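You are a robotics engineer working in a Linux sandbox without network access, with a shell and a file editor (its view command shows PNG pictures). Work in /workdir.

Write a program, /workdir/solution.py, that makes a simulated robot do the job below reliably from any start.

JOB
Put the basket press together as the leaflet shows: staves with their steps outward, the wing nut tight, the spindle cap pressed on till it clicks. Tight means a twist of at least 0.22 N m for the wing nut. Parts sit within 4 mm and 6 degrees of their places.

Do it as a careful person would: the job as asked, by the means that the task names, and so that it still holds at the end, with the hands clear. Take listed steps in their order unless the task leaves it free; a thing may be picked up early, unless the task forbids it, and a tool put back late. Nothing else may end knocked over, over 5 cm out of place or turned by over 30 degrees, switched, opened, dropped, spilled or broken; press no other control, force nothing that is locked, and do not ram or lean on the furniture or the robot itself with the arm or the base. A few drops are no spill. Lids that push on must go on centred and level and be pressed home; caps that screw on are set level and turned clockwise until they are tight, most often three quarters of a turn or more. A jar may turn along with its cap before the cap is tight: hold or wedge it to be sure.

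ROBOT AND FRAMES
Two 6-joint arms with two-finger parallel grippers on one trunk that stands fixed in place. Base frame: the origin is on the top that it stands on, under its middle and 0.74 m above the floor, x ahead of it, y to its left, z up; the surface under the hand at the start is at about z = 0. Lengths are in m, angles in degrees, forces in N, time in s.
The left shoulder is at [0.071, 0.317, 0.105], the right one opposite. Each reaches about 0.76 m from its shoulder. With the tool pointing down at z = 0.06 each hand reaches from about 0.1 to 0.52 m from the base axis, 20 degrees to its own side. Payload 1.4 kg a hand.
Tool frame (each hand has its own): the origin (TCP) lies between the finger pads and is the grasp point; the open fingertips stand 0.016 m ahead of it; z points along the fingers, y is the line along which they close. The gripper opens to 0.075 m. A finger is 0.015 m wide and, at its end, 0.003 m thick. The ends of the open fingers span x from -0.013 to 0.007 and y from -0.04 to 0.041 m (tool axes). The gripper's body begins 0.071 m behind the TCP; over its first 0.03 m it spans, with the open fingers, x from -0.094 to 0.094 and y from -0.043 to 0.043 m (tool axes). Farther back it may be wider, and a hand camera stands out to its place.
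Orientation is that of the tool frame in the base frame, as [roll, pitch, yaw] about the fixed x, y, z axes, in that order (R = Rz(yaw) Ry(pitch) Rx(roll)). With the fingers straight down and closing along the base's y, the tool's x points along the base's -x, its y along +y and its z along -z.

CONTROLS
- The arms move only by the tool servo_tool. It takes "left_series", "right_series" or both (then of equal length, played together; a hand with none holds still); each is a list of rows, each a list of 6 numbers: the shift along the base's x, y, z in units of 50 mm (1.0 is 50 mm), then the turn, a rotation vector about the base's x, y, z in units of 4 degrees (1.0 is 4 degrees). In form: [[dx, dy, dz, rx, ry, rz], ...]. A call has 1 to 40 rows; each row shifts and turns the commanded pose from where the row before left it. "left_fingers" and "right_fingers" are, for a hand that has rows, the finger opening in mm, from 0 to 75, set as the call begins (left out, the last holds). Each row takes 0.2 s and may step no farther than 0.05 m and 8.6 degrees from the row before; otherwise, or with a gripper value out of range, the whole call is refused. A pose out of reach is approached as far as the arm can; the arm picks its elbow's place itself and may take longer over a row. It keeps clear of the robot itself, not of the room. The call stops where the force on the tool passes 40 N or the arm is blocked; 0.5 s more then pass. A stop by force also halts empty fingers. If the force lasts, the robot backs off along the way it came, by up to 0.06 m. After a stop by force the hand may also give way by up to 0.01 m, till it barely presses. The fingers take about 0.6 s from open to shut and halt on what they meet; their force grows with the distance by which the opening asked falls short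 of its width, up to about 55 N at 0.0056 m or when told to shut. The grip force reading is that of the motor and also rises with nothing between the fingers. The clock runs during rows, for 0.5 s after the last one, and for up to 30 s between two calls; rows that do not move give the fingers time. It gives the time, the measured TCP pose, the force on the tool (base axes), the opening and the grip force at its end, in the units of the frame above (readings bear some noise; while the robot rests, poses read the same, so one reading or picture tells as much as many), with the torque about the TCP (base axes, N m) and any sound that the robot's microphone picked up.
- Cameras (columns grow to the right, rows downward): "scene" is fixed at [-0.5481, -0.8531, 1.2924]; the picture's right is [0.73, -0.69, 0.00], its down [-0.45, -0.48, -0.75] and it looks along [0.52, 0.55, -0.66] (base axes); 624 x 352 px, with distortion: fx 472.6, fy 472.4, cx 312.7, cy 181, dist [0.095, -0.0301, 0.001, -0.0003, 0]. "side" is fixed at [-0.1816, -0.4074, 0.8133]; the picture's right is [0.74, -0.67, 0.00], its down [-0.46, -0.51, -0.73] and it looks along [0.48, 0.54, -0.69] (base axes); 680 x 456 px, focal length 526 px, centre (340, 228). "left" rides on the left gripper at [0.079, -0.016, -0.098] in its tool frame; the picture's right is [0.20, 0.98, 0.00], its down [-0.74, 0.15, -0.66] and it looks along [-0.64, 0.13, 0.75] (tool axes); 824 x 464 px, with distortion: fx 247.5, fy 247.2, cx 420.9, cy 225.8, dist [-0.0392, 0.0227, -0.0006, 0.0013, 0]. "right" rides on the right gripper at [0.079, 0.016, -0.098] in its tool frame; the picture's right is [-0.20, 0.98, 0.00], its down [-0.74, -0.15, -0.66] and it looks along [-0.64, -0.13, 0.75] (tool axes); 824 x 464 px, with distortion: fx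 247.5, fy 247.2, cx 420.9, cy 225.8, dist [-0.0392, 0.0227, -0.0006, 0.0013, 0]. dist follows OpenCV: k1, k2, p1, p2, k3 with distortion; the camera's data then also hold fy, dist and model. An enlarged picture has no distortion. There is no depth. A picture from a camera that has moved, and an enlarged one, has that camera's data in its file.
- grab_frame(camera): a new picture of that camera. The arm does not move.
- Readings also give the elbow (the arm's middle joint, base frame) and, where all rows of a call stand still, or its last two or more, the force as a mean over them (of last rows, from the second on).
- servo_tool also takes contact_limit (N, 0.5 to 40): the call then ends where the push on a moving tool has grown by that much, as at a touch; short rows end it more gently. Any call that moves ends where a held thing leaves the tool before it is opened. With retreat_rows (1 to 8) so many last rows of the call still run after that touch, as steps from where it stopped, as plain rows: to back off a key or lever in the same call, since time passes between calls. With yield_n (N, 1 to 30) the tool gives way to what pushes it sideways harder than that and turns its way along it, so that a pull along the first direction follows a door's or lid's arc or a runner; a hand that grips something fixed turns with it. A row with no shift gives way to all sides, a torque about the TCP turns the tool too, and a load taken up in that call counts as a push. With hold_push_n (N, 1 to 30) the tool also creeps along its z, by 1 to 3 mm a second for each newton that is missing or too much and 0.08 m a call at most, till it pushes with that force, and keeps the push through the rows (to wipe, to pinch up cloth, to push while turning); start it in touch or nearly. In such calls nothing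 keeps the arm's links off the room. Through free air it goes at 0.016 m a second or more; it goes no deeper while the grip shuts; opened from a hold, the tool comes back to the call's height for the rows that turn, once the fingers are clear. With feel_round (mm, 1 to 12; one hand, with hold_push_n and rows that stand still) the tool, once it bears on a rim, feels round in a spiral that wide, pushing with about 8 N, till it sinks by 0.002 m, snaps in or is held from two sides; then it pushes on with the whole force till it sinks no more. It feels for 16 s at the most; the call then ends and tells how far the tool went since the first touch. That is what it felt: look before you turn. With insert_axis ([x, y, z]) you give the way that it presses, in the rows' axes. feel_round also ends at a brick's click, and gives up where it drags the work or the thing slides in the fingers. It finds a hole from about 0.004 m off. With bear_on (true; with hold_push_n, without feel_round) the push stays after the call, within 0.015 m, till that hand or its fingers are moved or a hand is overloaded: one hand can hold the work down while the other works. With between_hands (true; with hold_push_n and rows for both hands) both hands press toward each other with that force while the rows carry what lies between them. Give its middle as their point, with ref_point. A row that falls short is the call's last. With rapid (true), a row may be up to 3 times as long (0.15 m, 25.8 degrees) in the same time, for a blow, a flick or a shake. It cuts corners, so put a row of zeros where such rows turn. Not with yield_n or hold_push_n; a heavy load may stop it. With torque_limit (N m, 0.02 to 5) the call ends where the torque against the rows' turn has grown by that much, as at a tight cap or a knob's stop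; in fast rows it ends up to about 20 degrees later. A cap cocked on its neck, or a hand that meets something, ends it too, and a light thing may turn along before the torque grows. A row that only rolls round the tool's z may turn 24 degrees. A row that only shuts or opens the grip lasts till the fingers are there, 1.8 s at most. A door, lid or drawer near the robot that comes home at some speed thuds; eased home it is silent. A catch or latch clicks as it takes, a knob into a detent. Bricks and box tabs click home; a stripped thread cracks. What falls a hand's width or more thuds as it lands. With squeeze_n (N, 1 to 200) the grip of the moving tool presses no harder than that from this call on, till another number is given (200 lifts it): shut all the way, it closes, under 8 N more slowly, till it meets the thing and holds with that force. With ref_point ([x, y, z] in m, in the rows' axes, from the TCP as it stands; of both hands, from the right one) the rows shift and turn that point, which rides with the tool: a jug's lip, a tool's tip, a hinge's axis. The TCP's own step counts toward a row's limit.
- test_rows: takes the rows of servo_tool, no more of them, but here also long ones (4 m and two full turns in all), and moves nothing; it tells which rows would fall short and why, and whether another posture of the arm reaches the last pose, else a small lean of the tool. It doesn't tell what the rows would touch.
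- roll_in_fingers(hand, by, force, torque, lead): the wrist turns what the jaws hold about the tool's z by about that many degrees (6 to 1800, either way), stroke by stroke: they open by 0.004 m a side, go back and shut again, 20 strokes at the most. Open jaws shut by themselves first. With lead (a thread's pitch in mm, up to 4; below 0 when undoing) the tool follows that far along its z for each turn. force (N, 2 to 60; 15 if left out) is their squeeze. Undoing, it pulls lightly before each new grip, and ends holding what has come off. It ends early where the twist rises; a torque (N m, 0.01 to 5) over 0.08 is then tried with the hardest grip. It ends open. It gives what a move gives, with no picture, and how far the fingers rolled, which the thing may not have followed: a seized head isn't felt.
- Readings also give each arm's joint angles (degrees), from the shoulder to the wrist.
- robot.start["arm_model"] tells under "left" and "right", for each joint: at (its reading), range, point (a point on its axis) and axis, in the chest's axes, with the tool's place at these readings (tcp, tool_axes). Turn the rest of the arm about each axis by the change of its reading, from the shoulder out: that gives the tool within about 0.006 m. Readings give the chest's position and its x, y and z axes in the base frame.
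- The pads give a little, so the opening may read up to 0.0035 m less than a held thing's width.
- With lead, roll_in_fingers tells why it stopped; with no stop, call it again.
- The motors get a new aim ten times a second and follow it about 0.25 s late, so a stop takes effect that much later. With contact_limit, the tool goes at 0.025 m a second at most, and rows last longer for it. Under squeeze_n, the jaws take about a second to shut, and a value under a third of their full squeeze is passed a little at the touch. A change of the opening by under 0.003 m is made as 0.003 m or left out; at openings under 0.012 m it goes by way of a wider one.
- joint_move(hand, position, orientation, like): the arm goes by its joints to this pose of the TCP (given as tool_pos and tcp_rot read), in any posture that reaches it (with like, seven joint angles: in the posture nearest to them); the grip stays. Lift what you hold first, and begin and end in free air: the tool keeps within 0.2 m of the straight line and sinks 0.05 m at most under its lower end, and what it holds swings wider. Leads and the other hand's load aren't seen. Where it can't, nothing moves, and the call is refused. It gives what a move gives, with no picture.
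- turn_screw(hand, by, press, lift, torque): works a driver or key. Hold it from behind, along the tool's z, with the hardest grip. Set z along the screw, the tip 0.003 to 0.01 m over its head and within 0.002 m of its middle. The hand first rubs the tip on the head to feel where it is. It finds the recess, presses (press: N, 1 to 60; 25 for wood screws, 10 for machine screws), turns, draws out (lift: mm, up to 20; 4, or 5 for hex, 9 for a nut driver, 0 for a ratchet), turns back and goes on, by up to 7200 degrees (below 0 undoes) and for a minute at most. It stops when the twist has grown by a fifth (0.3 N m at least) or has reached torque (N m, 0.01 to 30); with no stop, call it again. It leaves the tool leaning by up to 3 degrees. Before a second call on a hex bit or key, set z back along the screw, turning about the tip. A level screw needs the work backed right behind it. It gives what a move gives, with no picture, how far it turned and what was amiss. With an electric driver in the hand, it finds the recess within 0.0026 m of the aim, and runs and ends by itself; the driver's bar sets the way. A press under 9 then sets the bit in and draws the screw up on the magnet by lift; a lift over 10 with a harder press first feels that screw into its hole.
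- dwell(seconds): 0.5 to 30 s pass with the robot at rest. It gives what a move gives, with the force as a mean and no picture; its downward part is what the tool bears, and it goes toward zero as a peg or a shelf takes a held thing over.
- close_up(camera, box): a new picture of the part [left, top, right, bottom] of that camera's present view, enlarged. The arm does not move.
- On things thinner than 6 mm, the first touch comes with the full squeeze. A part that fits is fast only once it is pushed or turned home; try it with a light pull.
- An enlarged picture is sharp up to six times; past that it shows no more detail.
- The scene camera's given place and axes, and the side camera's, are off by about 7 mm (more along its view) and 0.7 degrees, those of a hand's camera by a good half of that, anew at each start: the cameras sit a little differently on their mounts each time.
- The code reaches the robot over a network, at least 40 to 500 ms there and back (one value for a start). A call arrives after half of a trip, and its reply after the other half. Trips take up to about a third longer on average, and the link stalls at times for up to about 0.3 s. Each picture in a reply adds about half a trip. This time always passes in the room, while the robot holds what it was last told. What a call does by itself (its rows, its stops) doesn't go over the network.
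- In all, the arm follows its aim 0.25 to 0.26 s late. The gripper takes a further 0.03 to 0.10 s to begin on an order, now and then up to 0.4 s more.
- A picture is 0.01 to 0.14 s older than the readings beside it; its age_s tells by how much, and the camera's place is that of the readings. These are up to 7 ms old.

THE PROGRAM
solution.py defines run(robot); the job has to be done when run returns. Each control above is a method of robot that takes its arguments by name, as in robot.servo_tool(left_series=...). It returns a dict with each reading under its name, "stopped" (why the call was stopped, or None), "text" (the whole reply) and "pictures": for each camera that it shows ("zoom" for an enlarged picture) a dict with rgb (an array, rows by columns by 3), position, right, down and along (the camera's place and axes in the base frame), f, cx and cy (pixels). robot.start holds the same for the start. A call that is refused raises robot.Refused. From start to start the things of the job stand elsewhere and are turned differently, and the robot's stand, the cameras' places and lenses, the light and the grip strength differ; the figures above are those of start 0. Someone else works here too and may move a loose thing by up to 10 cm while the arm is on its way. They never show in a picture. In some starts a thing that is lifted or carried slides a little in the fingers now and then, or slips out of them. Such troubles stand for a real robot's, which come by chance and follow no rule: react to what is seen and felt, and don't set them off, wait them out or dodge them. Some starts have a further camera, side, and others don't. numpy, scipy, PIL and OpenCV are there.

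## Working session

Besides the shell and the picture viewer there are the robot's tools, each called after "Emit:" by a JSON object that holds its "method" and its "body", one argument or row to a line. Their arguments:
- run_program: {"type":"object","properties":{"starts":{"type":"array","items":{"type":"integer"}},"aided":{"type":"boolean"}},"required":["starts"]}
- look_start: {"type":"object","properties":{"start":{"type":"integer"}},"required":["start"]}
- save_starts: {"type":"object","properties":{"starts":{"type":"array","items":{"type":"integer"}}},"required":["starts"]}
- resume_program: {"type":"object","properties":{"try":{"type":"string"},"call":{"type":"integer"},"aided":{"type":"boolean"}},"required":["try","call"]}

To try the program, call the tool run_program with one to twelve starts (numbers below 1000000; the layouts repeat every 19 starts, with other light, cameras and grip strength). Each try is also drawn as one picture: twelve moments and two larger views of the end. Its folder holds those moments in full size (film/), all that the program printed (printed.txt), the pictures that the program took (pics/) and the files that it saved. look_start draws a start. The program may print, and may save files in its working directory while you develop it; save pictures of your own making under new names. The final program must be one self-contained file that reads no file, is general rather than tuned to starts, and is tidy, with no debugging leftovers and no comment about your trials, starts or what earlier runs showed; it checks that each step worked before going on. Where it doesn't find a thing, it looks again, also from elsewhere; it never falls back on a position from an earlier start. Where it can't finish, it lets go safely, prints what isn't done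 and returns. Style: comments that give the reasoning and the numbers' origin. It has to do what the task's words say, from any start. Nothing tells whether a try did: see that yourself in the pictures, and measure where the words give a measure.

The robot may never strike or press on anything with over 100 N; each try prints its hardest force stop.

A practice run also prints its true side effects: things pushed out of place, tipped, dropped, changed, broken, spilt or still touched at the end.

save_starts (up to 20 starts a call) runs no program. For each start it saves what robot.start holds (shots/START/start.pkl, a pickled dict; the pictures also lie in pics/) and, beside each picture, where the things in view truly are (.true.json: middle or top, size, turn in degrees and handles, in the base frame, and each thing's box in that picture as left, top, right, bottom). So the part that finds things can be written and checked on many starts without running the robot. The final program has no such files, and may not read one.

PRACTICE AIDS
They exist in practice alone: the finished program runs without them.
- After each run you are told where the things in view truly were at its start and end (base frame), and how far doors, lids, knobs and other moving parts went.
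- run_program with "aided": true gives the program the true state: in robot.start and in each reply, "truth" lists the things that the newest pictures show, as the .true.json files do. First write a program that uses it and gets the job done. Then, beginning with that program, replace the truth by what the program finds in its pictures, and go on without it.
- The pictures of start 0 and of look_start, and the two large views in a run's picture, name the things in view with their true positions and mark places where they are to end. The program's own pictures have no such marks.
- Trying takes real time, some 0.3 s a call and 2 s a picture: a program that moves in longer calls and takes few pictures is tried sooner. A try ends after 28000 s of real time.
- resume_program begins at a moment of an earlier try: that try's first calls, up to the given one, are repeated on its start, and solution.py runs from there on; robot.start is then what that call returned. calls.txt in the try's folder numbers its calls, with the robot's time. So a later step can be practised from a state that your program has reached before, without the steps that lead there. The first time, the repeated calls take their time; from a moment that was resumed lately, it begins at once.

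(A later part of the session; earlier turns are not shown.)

View /workdir/pics/m.png

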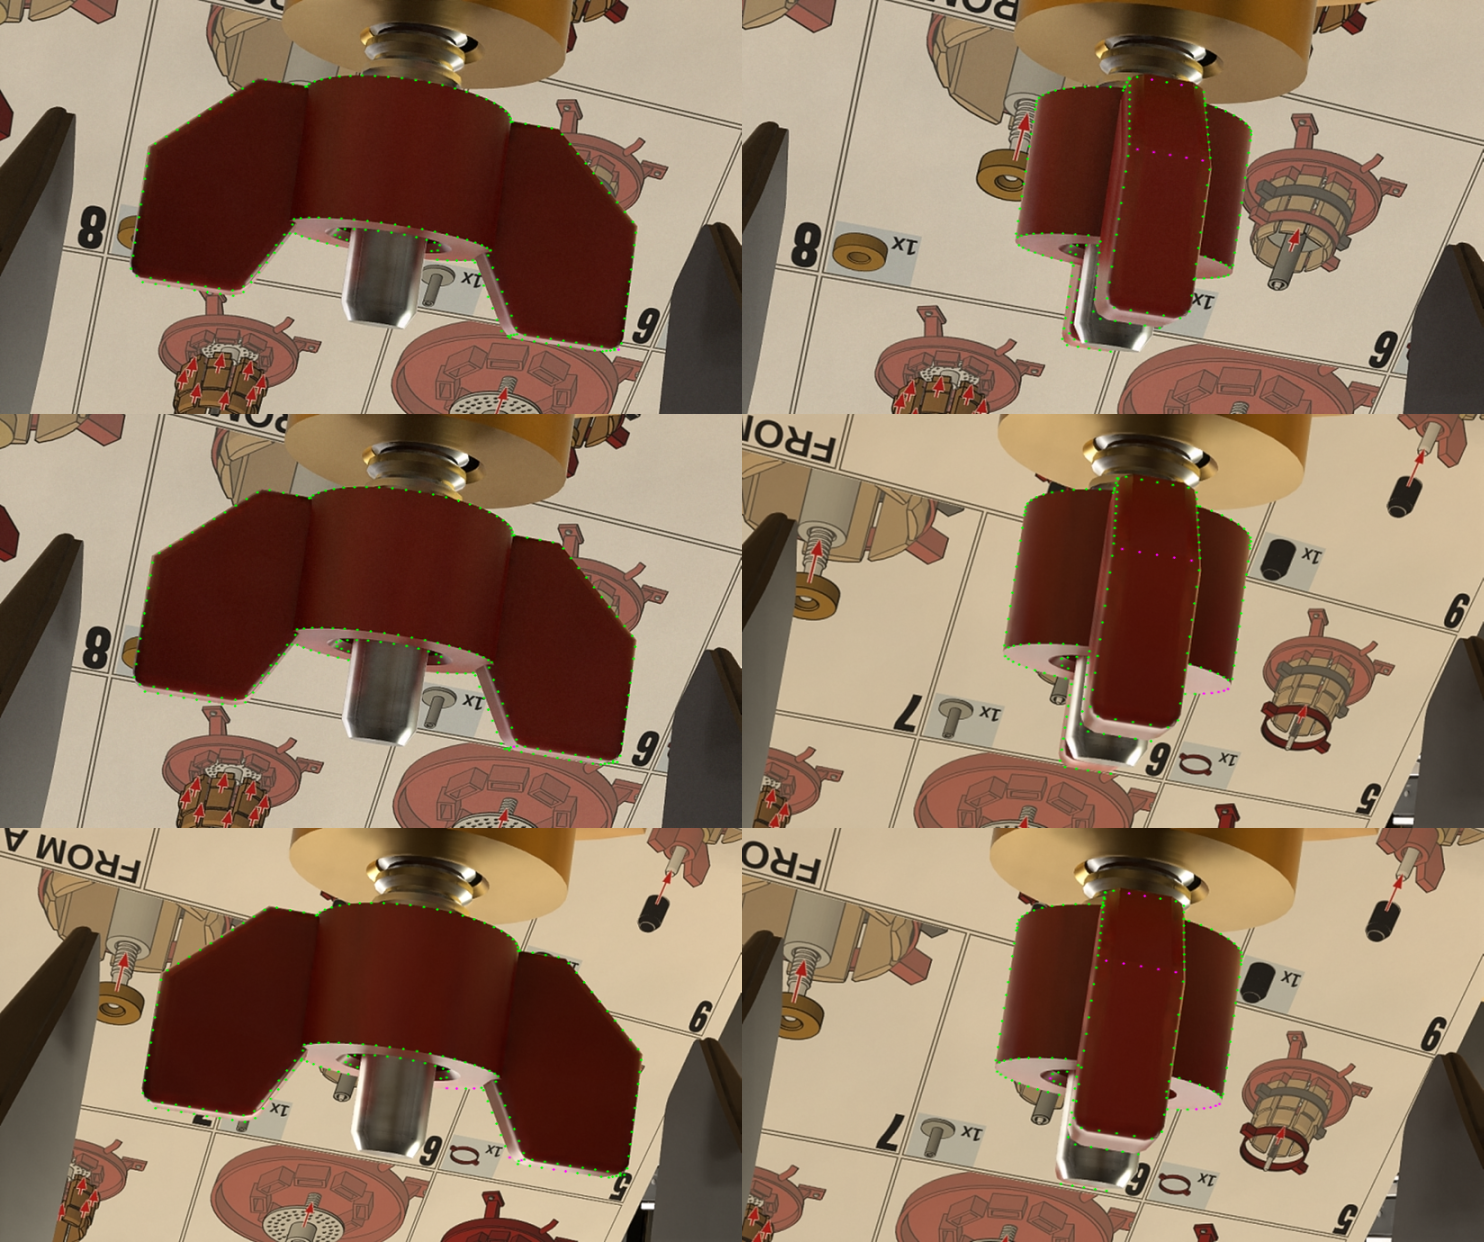

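```bash
cd /workdir; wc -l src/* dev/*.py dev/mk.sh; cat dev/mk.sh; cat src/0_head* src/a_geo*
```

```text
    22 src/0_head.py
   486 src/a_geo.py
   225 src/b_parts.py
   376 src/c_arm.py
   208 src/d_scene.py
   175 src/e_find.py
   234 src/e_search.py
   198 src/f_plan.py
   266 src/g_handle.py
   125 src/h_fasten.py
    94 src/i_job.py
  2409 dev/core.py
   110 dev/dbg.py
    20 dev/e1.py
    13 dev/e10.py
     5 dev/e11.py
    48 dev/e12.py
    45 dev/e13.py
    14 dev/e14.py
    73 dev/e15.py
    22 dev/e16.py
     9 dev/e17.py
    15 dev/e2.py
    20 dev/e3.py
    35 dev/e4.py
    25 dev/e5.py
    14 dev/e6.py
    14 dev/e7.py
    25 dev/e8.py
    26 dev/e9.py
     7 dev/ed.py
    15 dev/f1.py
    17 dev/f10.py
     9 dev/f11.py
     6 dev/f12.py
    15 dev/f13.py
    32 dev/f2.py
    29 dev/f3.py
    10 dev/f4.py
    28 dev/f5.py
    18 dev/f6.py
    13 dev/f7.py
    14 dev/f8.py
    19 dev/f9.py
    29 dev/fake.py
    26 dev/g1.py
    42 dev/g2.py
   418 dev/geo.py
    24 dev/h1.py
    18 dev/kin0.py
    30 dev/l1.py
    20 dev/lay.py
    88 dev/lib0.py
    21 dev/m1.py
    18 dev/m2.py
    14 dev/mont.py
     8 dev/n1.py
    24 dev/n2.py
    62 dev/off.py
    27 dev/p1.py
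     9 dev/p2.py
    17 dev/p3.py
    11 dev/p4.py
    26 dev/p5.py
    19 dev/p6.py
     1 dev/path.py
    10 dev/q1.py
    18 dev/q2.py
     7 dev/q3.py
    13 dev/q4.py
    29 dev/r1.py
    30 dev/s1.py
    12 dev/s2.py
    59 dev/shapes.py
    11 dev/t1.py
    11 dev/t2.py
    34 dev/t3.py
    12 dev/t4.py
     9 dev/t5.py
    20 dev/t6.py
    17 dev/t7.py
   103 dev/tools.py
    15 dev/ws.py
    16 dev/x1.py
    17 dev/x2.py
     3 dev/mk.sh
  6981 total
#!/bin/bash
# usage: mk.sh [tail.py]  -> builds /workdir/dev/core.py (no tail) and solution.py (with tail)
cd /workdir; cat src/*.py > dev/core.py; cat dev/core.py "$@" > solution.py
"""Puts the basket press together with two arms and their hand cameras."""

import contextlib
import functools
import math

import cv2
import numpy as np
from scipy.optimize import least_squares, linear_sum_assignment
from scipy.spatial import ConvexHull
from scipy.spatial.distance import cdist
from scipy.spatial.transform import Rotation

MM = 0.001
DEG = math.pi / 180
UP = np.array([0.0, 0.0, 1.0])


class Trouble(Exception):
    """A step did not work; the text says what was seen or felt."""


# ---------------------------------------------------------------------------
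# Rigid motions. A pose is a 4 x 4 matrix; lengths are in metres.
# ---------------------------------------------------------------------------

def turn(vector):
    return cv2.Rodrigues(np.asarray(vector, float))[0]


def turn_vector(R):
    return Rotation.from_matrix(R[:3, :3]).as_rotvec()


def pose(R=None, p=(0, 0, 0)):
    T = np.eye(4)
    if R is not None:
        T[:3, :3] = R
    T[:3, 3] = p
    return T


def shift(x=0.0, y=0.0, z=0.0):
    return pose(None, (x, y, z))


def rot_x(degrees):
    return pose(turn([degrees * DEG, 0, 0]))


def rot_y(degrees):
    return pose(turn([0, degrees * DEG, 0]))


def rot_z(degrees):
    return pose(turn([0, 0, degrees * DEG]))


def inverse(T):
    return pose(T[:3, :3].T, -T[:3, :3].T @ T[:3, 3])


def apply(T, points):
    return np.asarray(points, float) @ T[:3, :3].T + T[:3, 3]


def unit(v):
    v = np.asarray(v, float)
    return v / (np.linalg.norm(v, axis=-1, keepdims=True) + 1e-12)


def yaw_of(T):
    return math.atan2(T[1, 0] - T[0, 1], T[0, 0] + T[1, 1]) / DEG


def tilt_of(T):
    return math.acos(np.clip(T[2, 2], -1, 1)) / DEG


def wrap(degrees, period=360.0):
    return (degrees + period / 2) % period - period / 2


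def upright(T):
    """The same place and heading, without any tilt."""
    return shift(*T[:3, 3]) @ rot_z(yaw_of(T))


def about(point, vector):
    """A turn about an axis through this point."""
    return shift(*point) @ pose(turn(vector)) @ shift(*-np.asarray(point))


def blend(A, B, t):
    """The pose a share t of the straight way from A to B."""
    R = turn(t * turn_vector(B[:3, :3] @ A[:3, :3].T)) @ A[:3, :3]
    return pose(R, A[:3, 3] + t * (B[:3, 3] - A[:3, 3]))


def gap(A, B):
    """Shift and turn, in the outer axes, that take pose A to pose B."""
    return np.r_[B[:3, 3] - A[:3, 3], turn_vector(B[:3, :3] @ A[:3, :3].T)]


def moved(T, step):
    """Pose T after a shift and a turn about its own origin, in the outer axes."""
    return pose(turn(step[3:]) @ T[:3, :3], T[:3, 3] + step[:3])


# ---------------------------------------------------------------------------
# Shapes: the edges a camera can see, and the solids that hide edges.
# ---------------------------------------------------------------------------

def sample_count(length):
    return max(2, int(round(length / (1.5 * MM))))


class Shape:
    """A rigid thing in its own frame. Its builders take millimetres."""

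    def __init__(self):
        self.points = np.zeros((0, 3))
        self.tangents = np.zeros((0, 3))
        self.cones = []     # (r0, z0, r1, z1) about z: outlines depend on the eye
        self.hulls = []     # convex solids, as rows [normal, offset]
        self.tubes = []     # (inner r, outer r, z0, z1) about z
        self.blocks = []    # corners around each of these solids

    def _edges(self, points, tangents):
        self.points = np.vstack([self.points, points])
        self.tangents = np.vstack([self.tangents, unit(tangents)])

    def lines(self, corners, closed=False):
        corners = np.asarray(corners, float) * MM
        for a, b in zip(corners, np.roll(corners, -1, 0) if closed else corners[1:]):
            n = sample_count(np.linalg.norm(b - a))
            t = (np.arange(n)[:, None] + 0.5) / n
            self._edges(a + t * (b - a), np.tile(b - a, (n, 1)))

    def arc(self, r, z, centre=(0, 0), span=math.pi):
        n = sample_count(2 * span * r * MM)
        a = span * ((np.arange(n) + 0.5) * 2 / n - 1)
        self._edges(np.c_[centre[0] + r * np.cos(a), centre[1] + r * np.sin(a), 0 * a + z] * MM,
                    np.c_[-np.sin(a), np.cos(a), 0 * a])

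    def lathe(self, profile):
        """Rims and outlines of a turned surface, given as (r, z) pairs."""
        for r, z in profile:
            self.arc(r, z)
        for a, b in zip(profile, profile[1:]):
            if abs(b[1] - a[1]) > 2:
                self.cones.append(np.r_[a, b] * MM)

    def tube(self, inner, outer, z0, z1):
        self.tubes.append(np.array([inner, outer, z0, z1]) * MM)
        self.blocks.append(np.array([(outer * math.cos(a), outer * math.sin(a), z) for z in (z0, z1)
                                     for a in np.arange(16) * math.pi / 8]) * MM)

    def solid(self, corners):
        corners = np.asarray(corners, float) * MM
        self.hulls.append(np.unique(ConvexHull(corners).equations.round(7), axis=0))
        self.blocks.append(corners)

    def prism(self, near, far, edges=True):
        """A convex solid between two matching outlines."""
        self.solid(np.vstack([near, far]))
        if edges:
            self.lines(near, True)
            self.lines(far, True)
            for a, b in zip(near, far):
                self.lines([a, b])

    def box(self, x, y, z, edges=True):
        ring = [(x[0], y[0]), (x[1], y[0]), (x[1], y[1]), (x[0], y[1])]
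        self.prism([(*c, z[0]) for c in ring], [(*c, z[1]) for c in ring], edges)

    def add(self, other, T):
        """Take in the straight edges and convex solids of another shape."""
        self._edges(apply(T, other.points), other.tangents @ T[:3, :3].T)
        self.hulls += [h @ inverse(T) for h in other.hulls]
        self.blocks += [apply(T, block) for block in other.blocks]

    def edges_from(self, eye):
        """Points and tangents of all edges and outlines, for an eye at this place."""
        points, tangents = [self.points], [self.tangents]
        reach, bearing = math.hypot(eye[0], eye[1]), math.atan2(eye[1], eye[0])
        for r0, z0, r1, z1 in self.cones:
            cosine = (r0 + (r1 - r0) / (z1 - z0) * (eye[2] - z0)) / max(reach, 1e-6)
            n = sample_count(abs(z1 - z0))
            t = (np.arange(n)[:, None] + 0.5) / n
            for side in (-1, 1) if abs(cosine) < 1 else ():
                a = bearing + side * math.acos(cosine)
                low = np.array([r0 * math.cos(a), r0 * math.sin(a), z0])
                high = np.array([r1 * math.cos(a), r1 * math.sin(a), z1])
                points.append(low + t * (high - low))
                tangents.append(np.tile(unit(high - low), (n, 1)))
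        return np.vstack(points), np.vstack(tangents)

    def hides(self, eye, points, skin=0.08 * MM):
        """Which points lie behind a solid of this shape, shrunk by skin."""
        hidden = np.zeros(len(points), bool)
        rays = eye - points
        with np.errstate(divide="ignore", invalid="ignore"):
            for hull in self.hulls:
                out = points @ hull[:, :3].T + hull[:, 3] + skin
                rate = rays @ hull[:, :3].T
                t = -out / rate
                enter = np.where(rate < 0, t, 0).max(1)
                leave = np.where(rate >= 0, t, 1).min(1)
                hidden |= np.maximum(enter, 0) < np.minimum(leave, 1)
            a = (rays[:, :2] ** 2).sum(1) + 1e-12
            b = (rays[:, :2] * points[:, :2]).sum(1) / a
            c = (points[:, :2] ** 2).sum(1)
            for inner, outer, z0, z1 in self.tubes:
                ta = (z0 + skin - points[:, 2]) / rays[:, 2]
                tb = (z1 - skin - points[:, 2]) / rays[:, 2]
                half = np.sqrt(b * b - (c - (outer - skin) ** 2) / a)
                enter = np.maximum(np.maximum(np.minimum(ta, tb), -b - half), 0)
                leave = np.minimum(np.minimum(np.maximum(ta, tb), -b + half), 1)
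                half = np.sqrt(b * b - (c - (inner + skin) ** 2) / a)
                in_bore = (inner > 0) & (enter >= -b - half) & (leave <= -b + half)
                hidden |= (enter < leave) & ~in_bore
        return hidden

    def distance(self, points):
        """How far points are from the solids; never more than the truth, below 0 inside."""
        least = np.full(len(points), np.inf)
        for hull in self.hulls:
            least = np.minimum(least, (hull[:, :3] @ points.T + hull[:, 3:]).max(0))
        r, z = np.hypot(points[:, 0], points[:, 1]), points[:, 2]
        for inner, outer, z0, z1 in self.tubes:
            across = np.maximum(inner - r if inner else -1, r - outer)
            along = np.maximum(z0 - z, z - z1)
            least = np.minimum(least, np.where(np.minimum(across, along) > 0,
                                               np.hypot(across, along), np.maximum(across, along)))
        return least


# ---------------------------------------------------------------------------
# Fitting shapes to the edges in pictures.
# ---------------------------------------------------------------------------

class Link:
    """A pose that a fit may change, with how well it is known beforehand.

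    The spread is (x, y, z in mm, then turns about x, y, z in degrees) in the
    link's own axes. A link without a spread stays as it is.
    """

    def __init__(self, T, spread=None):
        self.T = T.copy()
        self.prior = T.copy()
        self.weight = None
        if spread is not None:
            self.weight = np.diag((np.array(spread) * ([MM] * 3 + [DEG] * 3)) ** -2.0)

    def offset(self):
        D = inverse(self.prior) @ self.T
        return np.r_[D[:3, 3], turn_vector(D)]


def chain_pose(chain):
    T = np.eye(4)
    for link in chain:
        T = T @ link.T
    return T


class Item:
    """A shape placed by a chain of links. One that is not fitted only hides others."""

    def __init__(self, shape, *chain, fitted=True, margin=0.0):
        self.shape, self.chain, self.fitted, self.margin = shape, chain, fitted, margin


class View:
    """A picture, the chain of links that places its camera, and what it shows."""

    def __init__(self, picture, chain, items=()):
        self.picture, self.chain, self.items = picture, chain, list(items)
        self.size = np.array(picture["rgb"].shape[1::-1])
        self.f = picture["f"]
        # On a log scale a dark edge in the shade counts as much as a lit one.
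        self.image = np.log(cv2.GaussianBlur(picture["rgb"].astype(np.float32), (0, 0), 0.8) + 25)

    def pixels(self, local):
        """Pixels of points given in the camera's axes."""
        p = self.picture
        depth = np.maximum(local[:, 2], 1e-3)
        x, y = np.clip(local[:, 0] / depth, -3, 3), np.clip(local[:, 1] / depth, -3, 3)
        if "dist" in p:
            k1, k2, p1, p2, k3 = p["dist"]
            r2 = x * x + y * y
            g = np.maximum(1 + r2 * (k1 + r2 * (k2 + r2 * k3)), 0.7)
            x, y = (x * g + 2 * p1 * x * y + p2 * (r2 + 2 * x * x),
                    y * g + 2 * p2 * x * y + p1 * (r2 + 2 * y * y))
        # Arrays count from the first pixel's middle, the camera data from its corner.
        return np.c_[p["cx"] + p["f"] * x, p["cy"] + p.get("fy", p["f"]) * y] - 0.5

    def project(self, points):
        return self.pixels(apply(inverse(chain_pose(self.chain)), np.atleast_2d(points)))

    def scale(self, point):
        """Pixels to the millimetre at this point."""
        return self.f * MM / apply(inverse(chain_pose(self.chain)), point)[2]

    def traces(self):
        """For each fitted item, the stretches of its edges that this picture shows."""
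        camera = chain_pose(self.chain)
        placed = [(item, chain_pose(item.chain)) for item in self.items]
        found = []
        for item, T in placed:
            if not item.fitted:
                continue
            points, tangents = item.shape.edges_from(apply(inverse(T), camera[:3, 3]))
            to_camera = inverse(camera) @ T
            local = apply(to_camera, points)
            at = self.pixels(local)
            along = self.pixels(local + 1.5 * MM * tangents @ to_camera[:3, :3].T) - at
            length = np.linalg.norm(along, axis=1)
            # Edges seen end on have no direction in the picture.
            keep = (local[:, 2] > 0.02) & (length > 0.35 * MM * self.f / local[:, 2])
            keep &= ((at > 3) & (at < self.size - 4)).all(1)
            index = np.flatnonzero(keep)
            for other, U in placed:
                if len(index):
                    skin = 0.08 * MM if other is item else 0.08 * MM - other.margin
                    inside = inverse(U)
                    index = index[~other.shape.hides(apply(inside, camera[:3, 3]),
                                                     apply(inside @ T, points[index]), skin)]
            if len(index):
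                found.append(Trace(self, item, points[index], at[index], along[index]))
        return found


class Trace:
    """Sample points on one item's edges in one view, with the picture's edges near them."""

    def __init__(self, view, item, points, at, along):
        self.view, self.item, self.points, self.at = view, item, points, at
        self.length = np.linalg.norm(along, axis=1)
        self.along = unit(along)
        self.normal = self.along[:, ::-1] * [-1, 1]

    def search(self, radius):
        """Find the edges within radius pixels across each sample."""
        steps = np.arange(-radius - 2, radius + 3, dtype=np.float32)
        line = self.at[:, None] + steps[None, :, None] * self.normal[:, None]
        profile = 0
        for t in (-2, -1, 0, 1, 2):
            grid = line + (t * np.clip(self.length / 4, 0.5, 1.5))[:, None, None] * self.along[:, None]
            profile = profile + cv2.remap(self.view.image, grid.astype(np.float32), None,
                                          cv2.INTER_LINEAR, borderMode=cv2.BORDER_REPLICATE)
        slope = np.sqrt((((profile[:, 2:] - profile[:, :-2]) / 10) ** 2).mean(2))
        before, here, after = slope[:, :-2], slope[:, 1:-1], slope[:, 2:]
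        peak = (here > before) & (here >= after)
        # Grain gives slopes up to about 0.008 a pixel; from 0.04 on an edge is plain.
        over = np.maximum(here - 0.008, 0)
        strength = np.where(peak, over / (over + 0.03), 0)
        place = steps[2:-2] + 0.5 * (before - after) / np.minimum(before - 2 * here + after, -1e-9)
        best = np.argsort(-strength, axis=1)[:, :6]
        self.strength = np.take_along_axis(strength, best, 1)
        self.place = np.take_along_axis(np.where(peak, place, 0), best, 1)

    def match(self, sigma):
        """Each sample's distance to its likely edge (pixels) and the trust in it."""
        camera = chain_pose(self.view.chain)
        self.world = apply(chain_pose(self.item.chain), self.points)
        self.local = apply(inverse(camera), self.world)
        now = ((self.view.pixels(self.local) - self.at) * self.normal).sum(1)
        away = self.place - now[:, None]
        share = self.strength * np.exp(-0.5 * (away / sigma) ** 2)
        total = share.sum(1)
        self.support = share.max(1)
        return (share * away).sum(1) / (total + 1e-9), total / (total + 0.15)

    def gradient(self):
        """Pixels across each edge for a metre's move of its point, in the outer axes."""
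        x, y, z = self.local.T
        g = np.c_[self.normal, -(self.normal[:, 0] * x + self.normal[:, 1] * y) / z]
        return (g * (self.view.f / z)[:, None]) @ chain_pose(self.view.chain)[:3, :3].T

    def rows(self, slots):
        """The same for the steps of all free links."""
        g = self.gradient()
        J = np.zeros((len(g), 6 * len(slots)))
        for chain, sign in ((self.item.chain, 1), (self.view.chain, -1)):
            T = np.eye(4)
            for link in chain:
                T = T @ link.T
                if link in slots:
                    k = 6 * slots[link]
                    J[:, k:k + 3] += sign * g @ T[:3, :3]
                    J[:, k + 3:k + 6] += sign * np.cross(self.world - T[:3, 3], g) @ T[:3, :3]
        return J

    def scale(self):
        """Pixels to the millimetre."""
        depth = np.median(apply(inverse(chain_pose(self.view.chain)) @ chain_pose(self.item.chain),
                                self.points)[:, 2])
        return self.view.f * MM / depth


class Fit:
    """Moves the free links until the shapes' edges lie on the pictures' edges.

    The search narrows through the given widths (mm on the thing itself).
    """

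    def __init__(self, views, widths=(2.0, 1.0, 0.5, 0.25)):
        self.slots = {}
        for view in views:
            for link in [*view.chain, *(k for item in view.items for k in item.chain)]:
                if link.weight is not None:
                    self.slots.setdefault(link, len(self.slots))
        for width in widths:
            self.traces = [trace for view in views for trace in view.traces()]
            for trace in self.traces:
                trace.px_per_mm = trace.scale()
                trace.sigma = float(np.clip(width * trace.px_per_mm, 0.6, 20))
                trace.search(int(3 * trace.sigma + 2))
            for _ in range(4 if self.slots else 0):
                self.step()
        for trace in self.traces:
            trace.match(max(0.8, 0.3 * trace.px_per_mm))

    def step(self):
        n = 6 * len(self.slots)
        H, b = np.zeros((n, n)), np.zeros(n)
        for link, k in self.slots.items():
            H[6 * k:6 * k + 6, 6 * k:6 * k + 6] = link.weight
            b[6 * k:6 * k + 6] = -link.weight @ link.offset()
        for trace in self.traces:
            away, trust = trace.match(trace.sigma)
            # Neighbouring samples share their errors: some 20 pixels make one measurement.
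            w = trust * np.minimum(trace.length, 5) / 20 / trace.sigma ** 2
            J = trace.rows(self.slots)
            H += J.T @ (J * w[:, None])
            b += J.T @ (w * away)
        change = np.linalg.solve(H, b)
        for link, k in self.slots.items():
            link.T = link.T @ pose(turn(change[6 * k + 3:6 * k + 6]), change[6 * k:6 * k + 3])

    def seen(self, *items):
        """Millimetres of edge in view, of these items or of all."""
        return 1.5 * sum(len(t.points) for t in self.traces if not items or t.item in items)

    def score(self, *items):
        """How well edges in view lie on picture edges: 0 not at all, near 1 everywhere."""
        support = [t.support for t in self.traces if not items or t.item in items]
        return float(np.concatenate(support).mean()) if support else 0.0

    def evidence(self):
        """Millimetres of edge borne out beyond chance. Unlike the score, it gains nothing from hiding."""
        return self.seen() * (self.score() - 0.25)


def best_fit(views, link, starts, widths=(2, 1, 0.5, 0.25), worth=Fit.score, margin=0):
    """Fit from several starting poses of one link, and keep the best; a later one has to win by the margin."""
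    links = {k for view in views for k in [*view.chain, *(k for item in view.items for k in item.chain)]}
    before, best = {k: k.T for k in links}, None
    for start in starts or [link.T]:
        for k in links:
            k.T = before[k]
        link.T = start
        fit = Fit(views, widths)
        if best is None or worth(fit) > worth(best) + margin:
            best, after = fit, {k: k.T for k in links}
    for k in links:
        k.T = after[k]
    return best


def edge_maps(view, blur):
    """How much of an edge there is at each pixel, for eight directions of its normal."""
    gx, gy = (cv2.Sobel(view.image, cv2.CV_32F, *order) / 8 for order in ((1, 0), (0, 1)))
    maps = []
    for angle in np.arange(8) * math.pi / 8:
        c, s = math.cos(angle), math.sin(angle)
        across, along = (np.sqrt((g ** 2).mean(2)) for g in (gx * c + gy * s, gy * c - gx * s))
        over = np.maximum(across - 2 * along - 0.005, 0)
        maps.append(cv2.GaussianBlur(cv2.dilate(over / (over + 0.03), np.ones((2, 2))), (0, 0), blur))
    return np.array(maps)


def sweep(view, maps, shape, T, offsets, free=None):
    """How well a shape's edges meet the picture's, at pose T shifted by each offset.

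    For a wide search, free marks the pixels that count; else what is in view at T counts.
    """
    camera = chain_pose(view.chain)
    eye = apply(inverse(T), camera[:3, 3])
    points, tangents = shape.edges_from(eye)
    pick = np.random.default_rng(0).permutation(len(points))[:500]
    pick = pick[~shape.hides(eye, points[pick])]
    for item in view.items if free is None else ():
        if not item.fitted:
            inside = inverse(chain_pose(item.chain))
            pick = pick[~item.shape.hides(apply(inside, camera[:3, 3]), apply(inside @ T, points[pick]))]
    pick = pick[:140]
    local = apply(inverse(camera) @ T, points[pick])
    along = view.pixels(local + MM * tangents[pick] @ (inverse(camera) @ T)[:3, :3].T) - view.pixels(local)
    direction = np.round(np.arctan2(along[:, 0], -along[:, 1]) * 8 / math.pi).astype(int) % 8
    shifted = (local + (offsets @ camera[:3, :3])[:, None]).astype(np.float32)
    at = np.round(view.pixels(shifted.reshape(-1, 3))).reshape(len(offsets), len(pick), 2)
    u, v = np.clip(at, 0, view.size - 1).astype(int).transpose(2, 0, 1)
    counts = (u == at[..., 0]) & (v == at[..., 1]) & (True if free is None else free[v, u])
    return (maps[direction, v, u] * counts).sum(1) / np.maximum(counts.sum(1), 0.7 * len(pick) + 1)
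```

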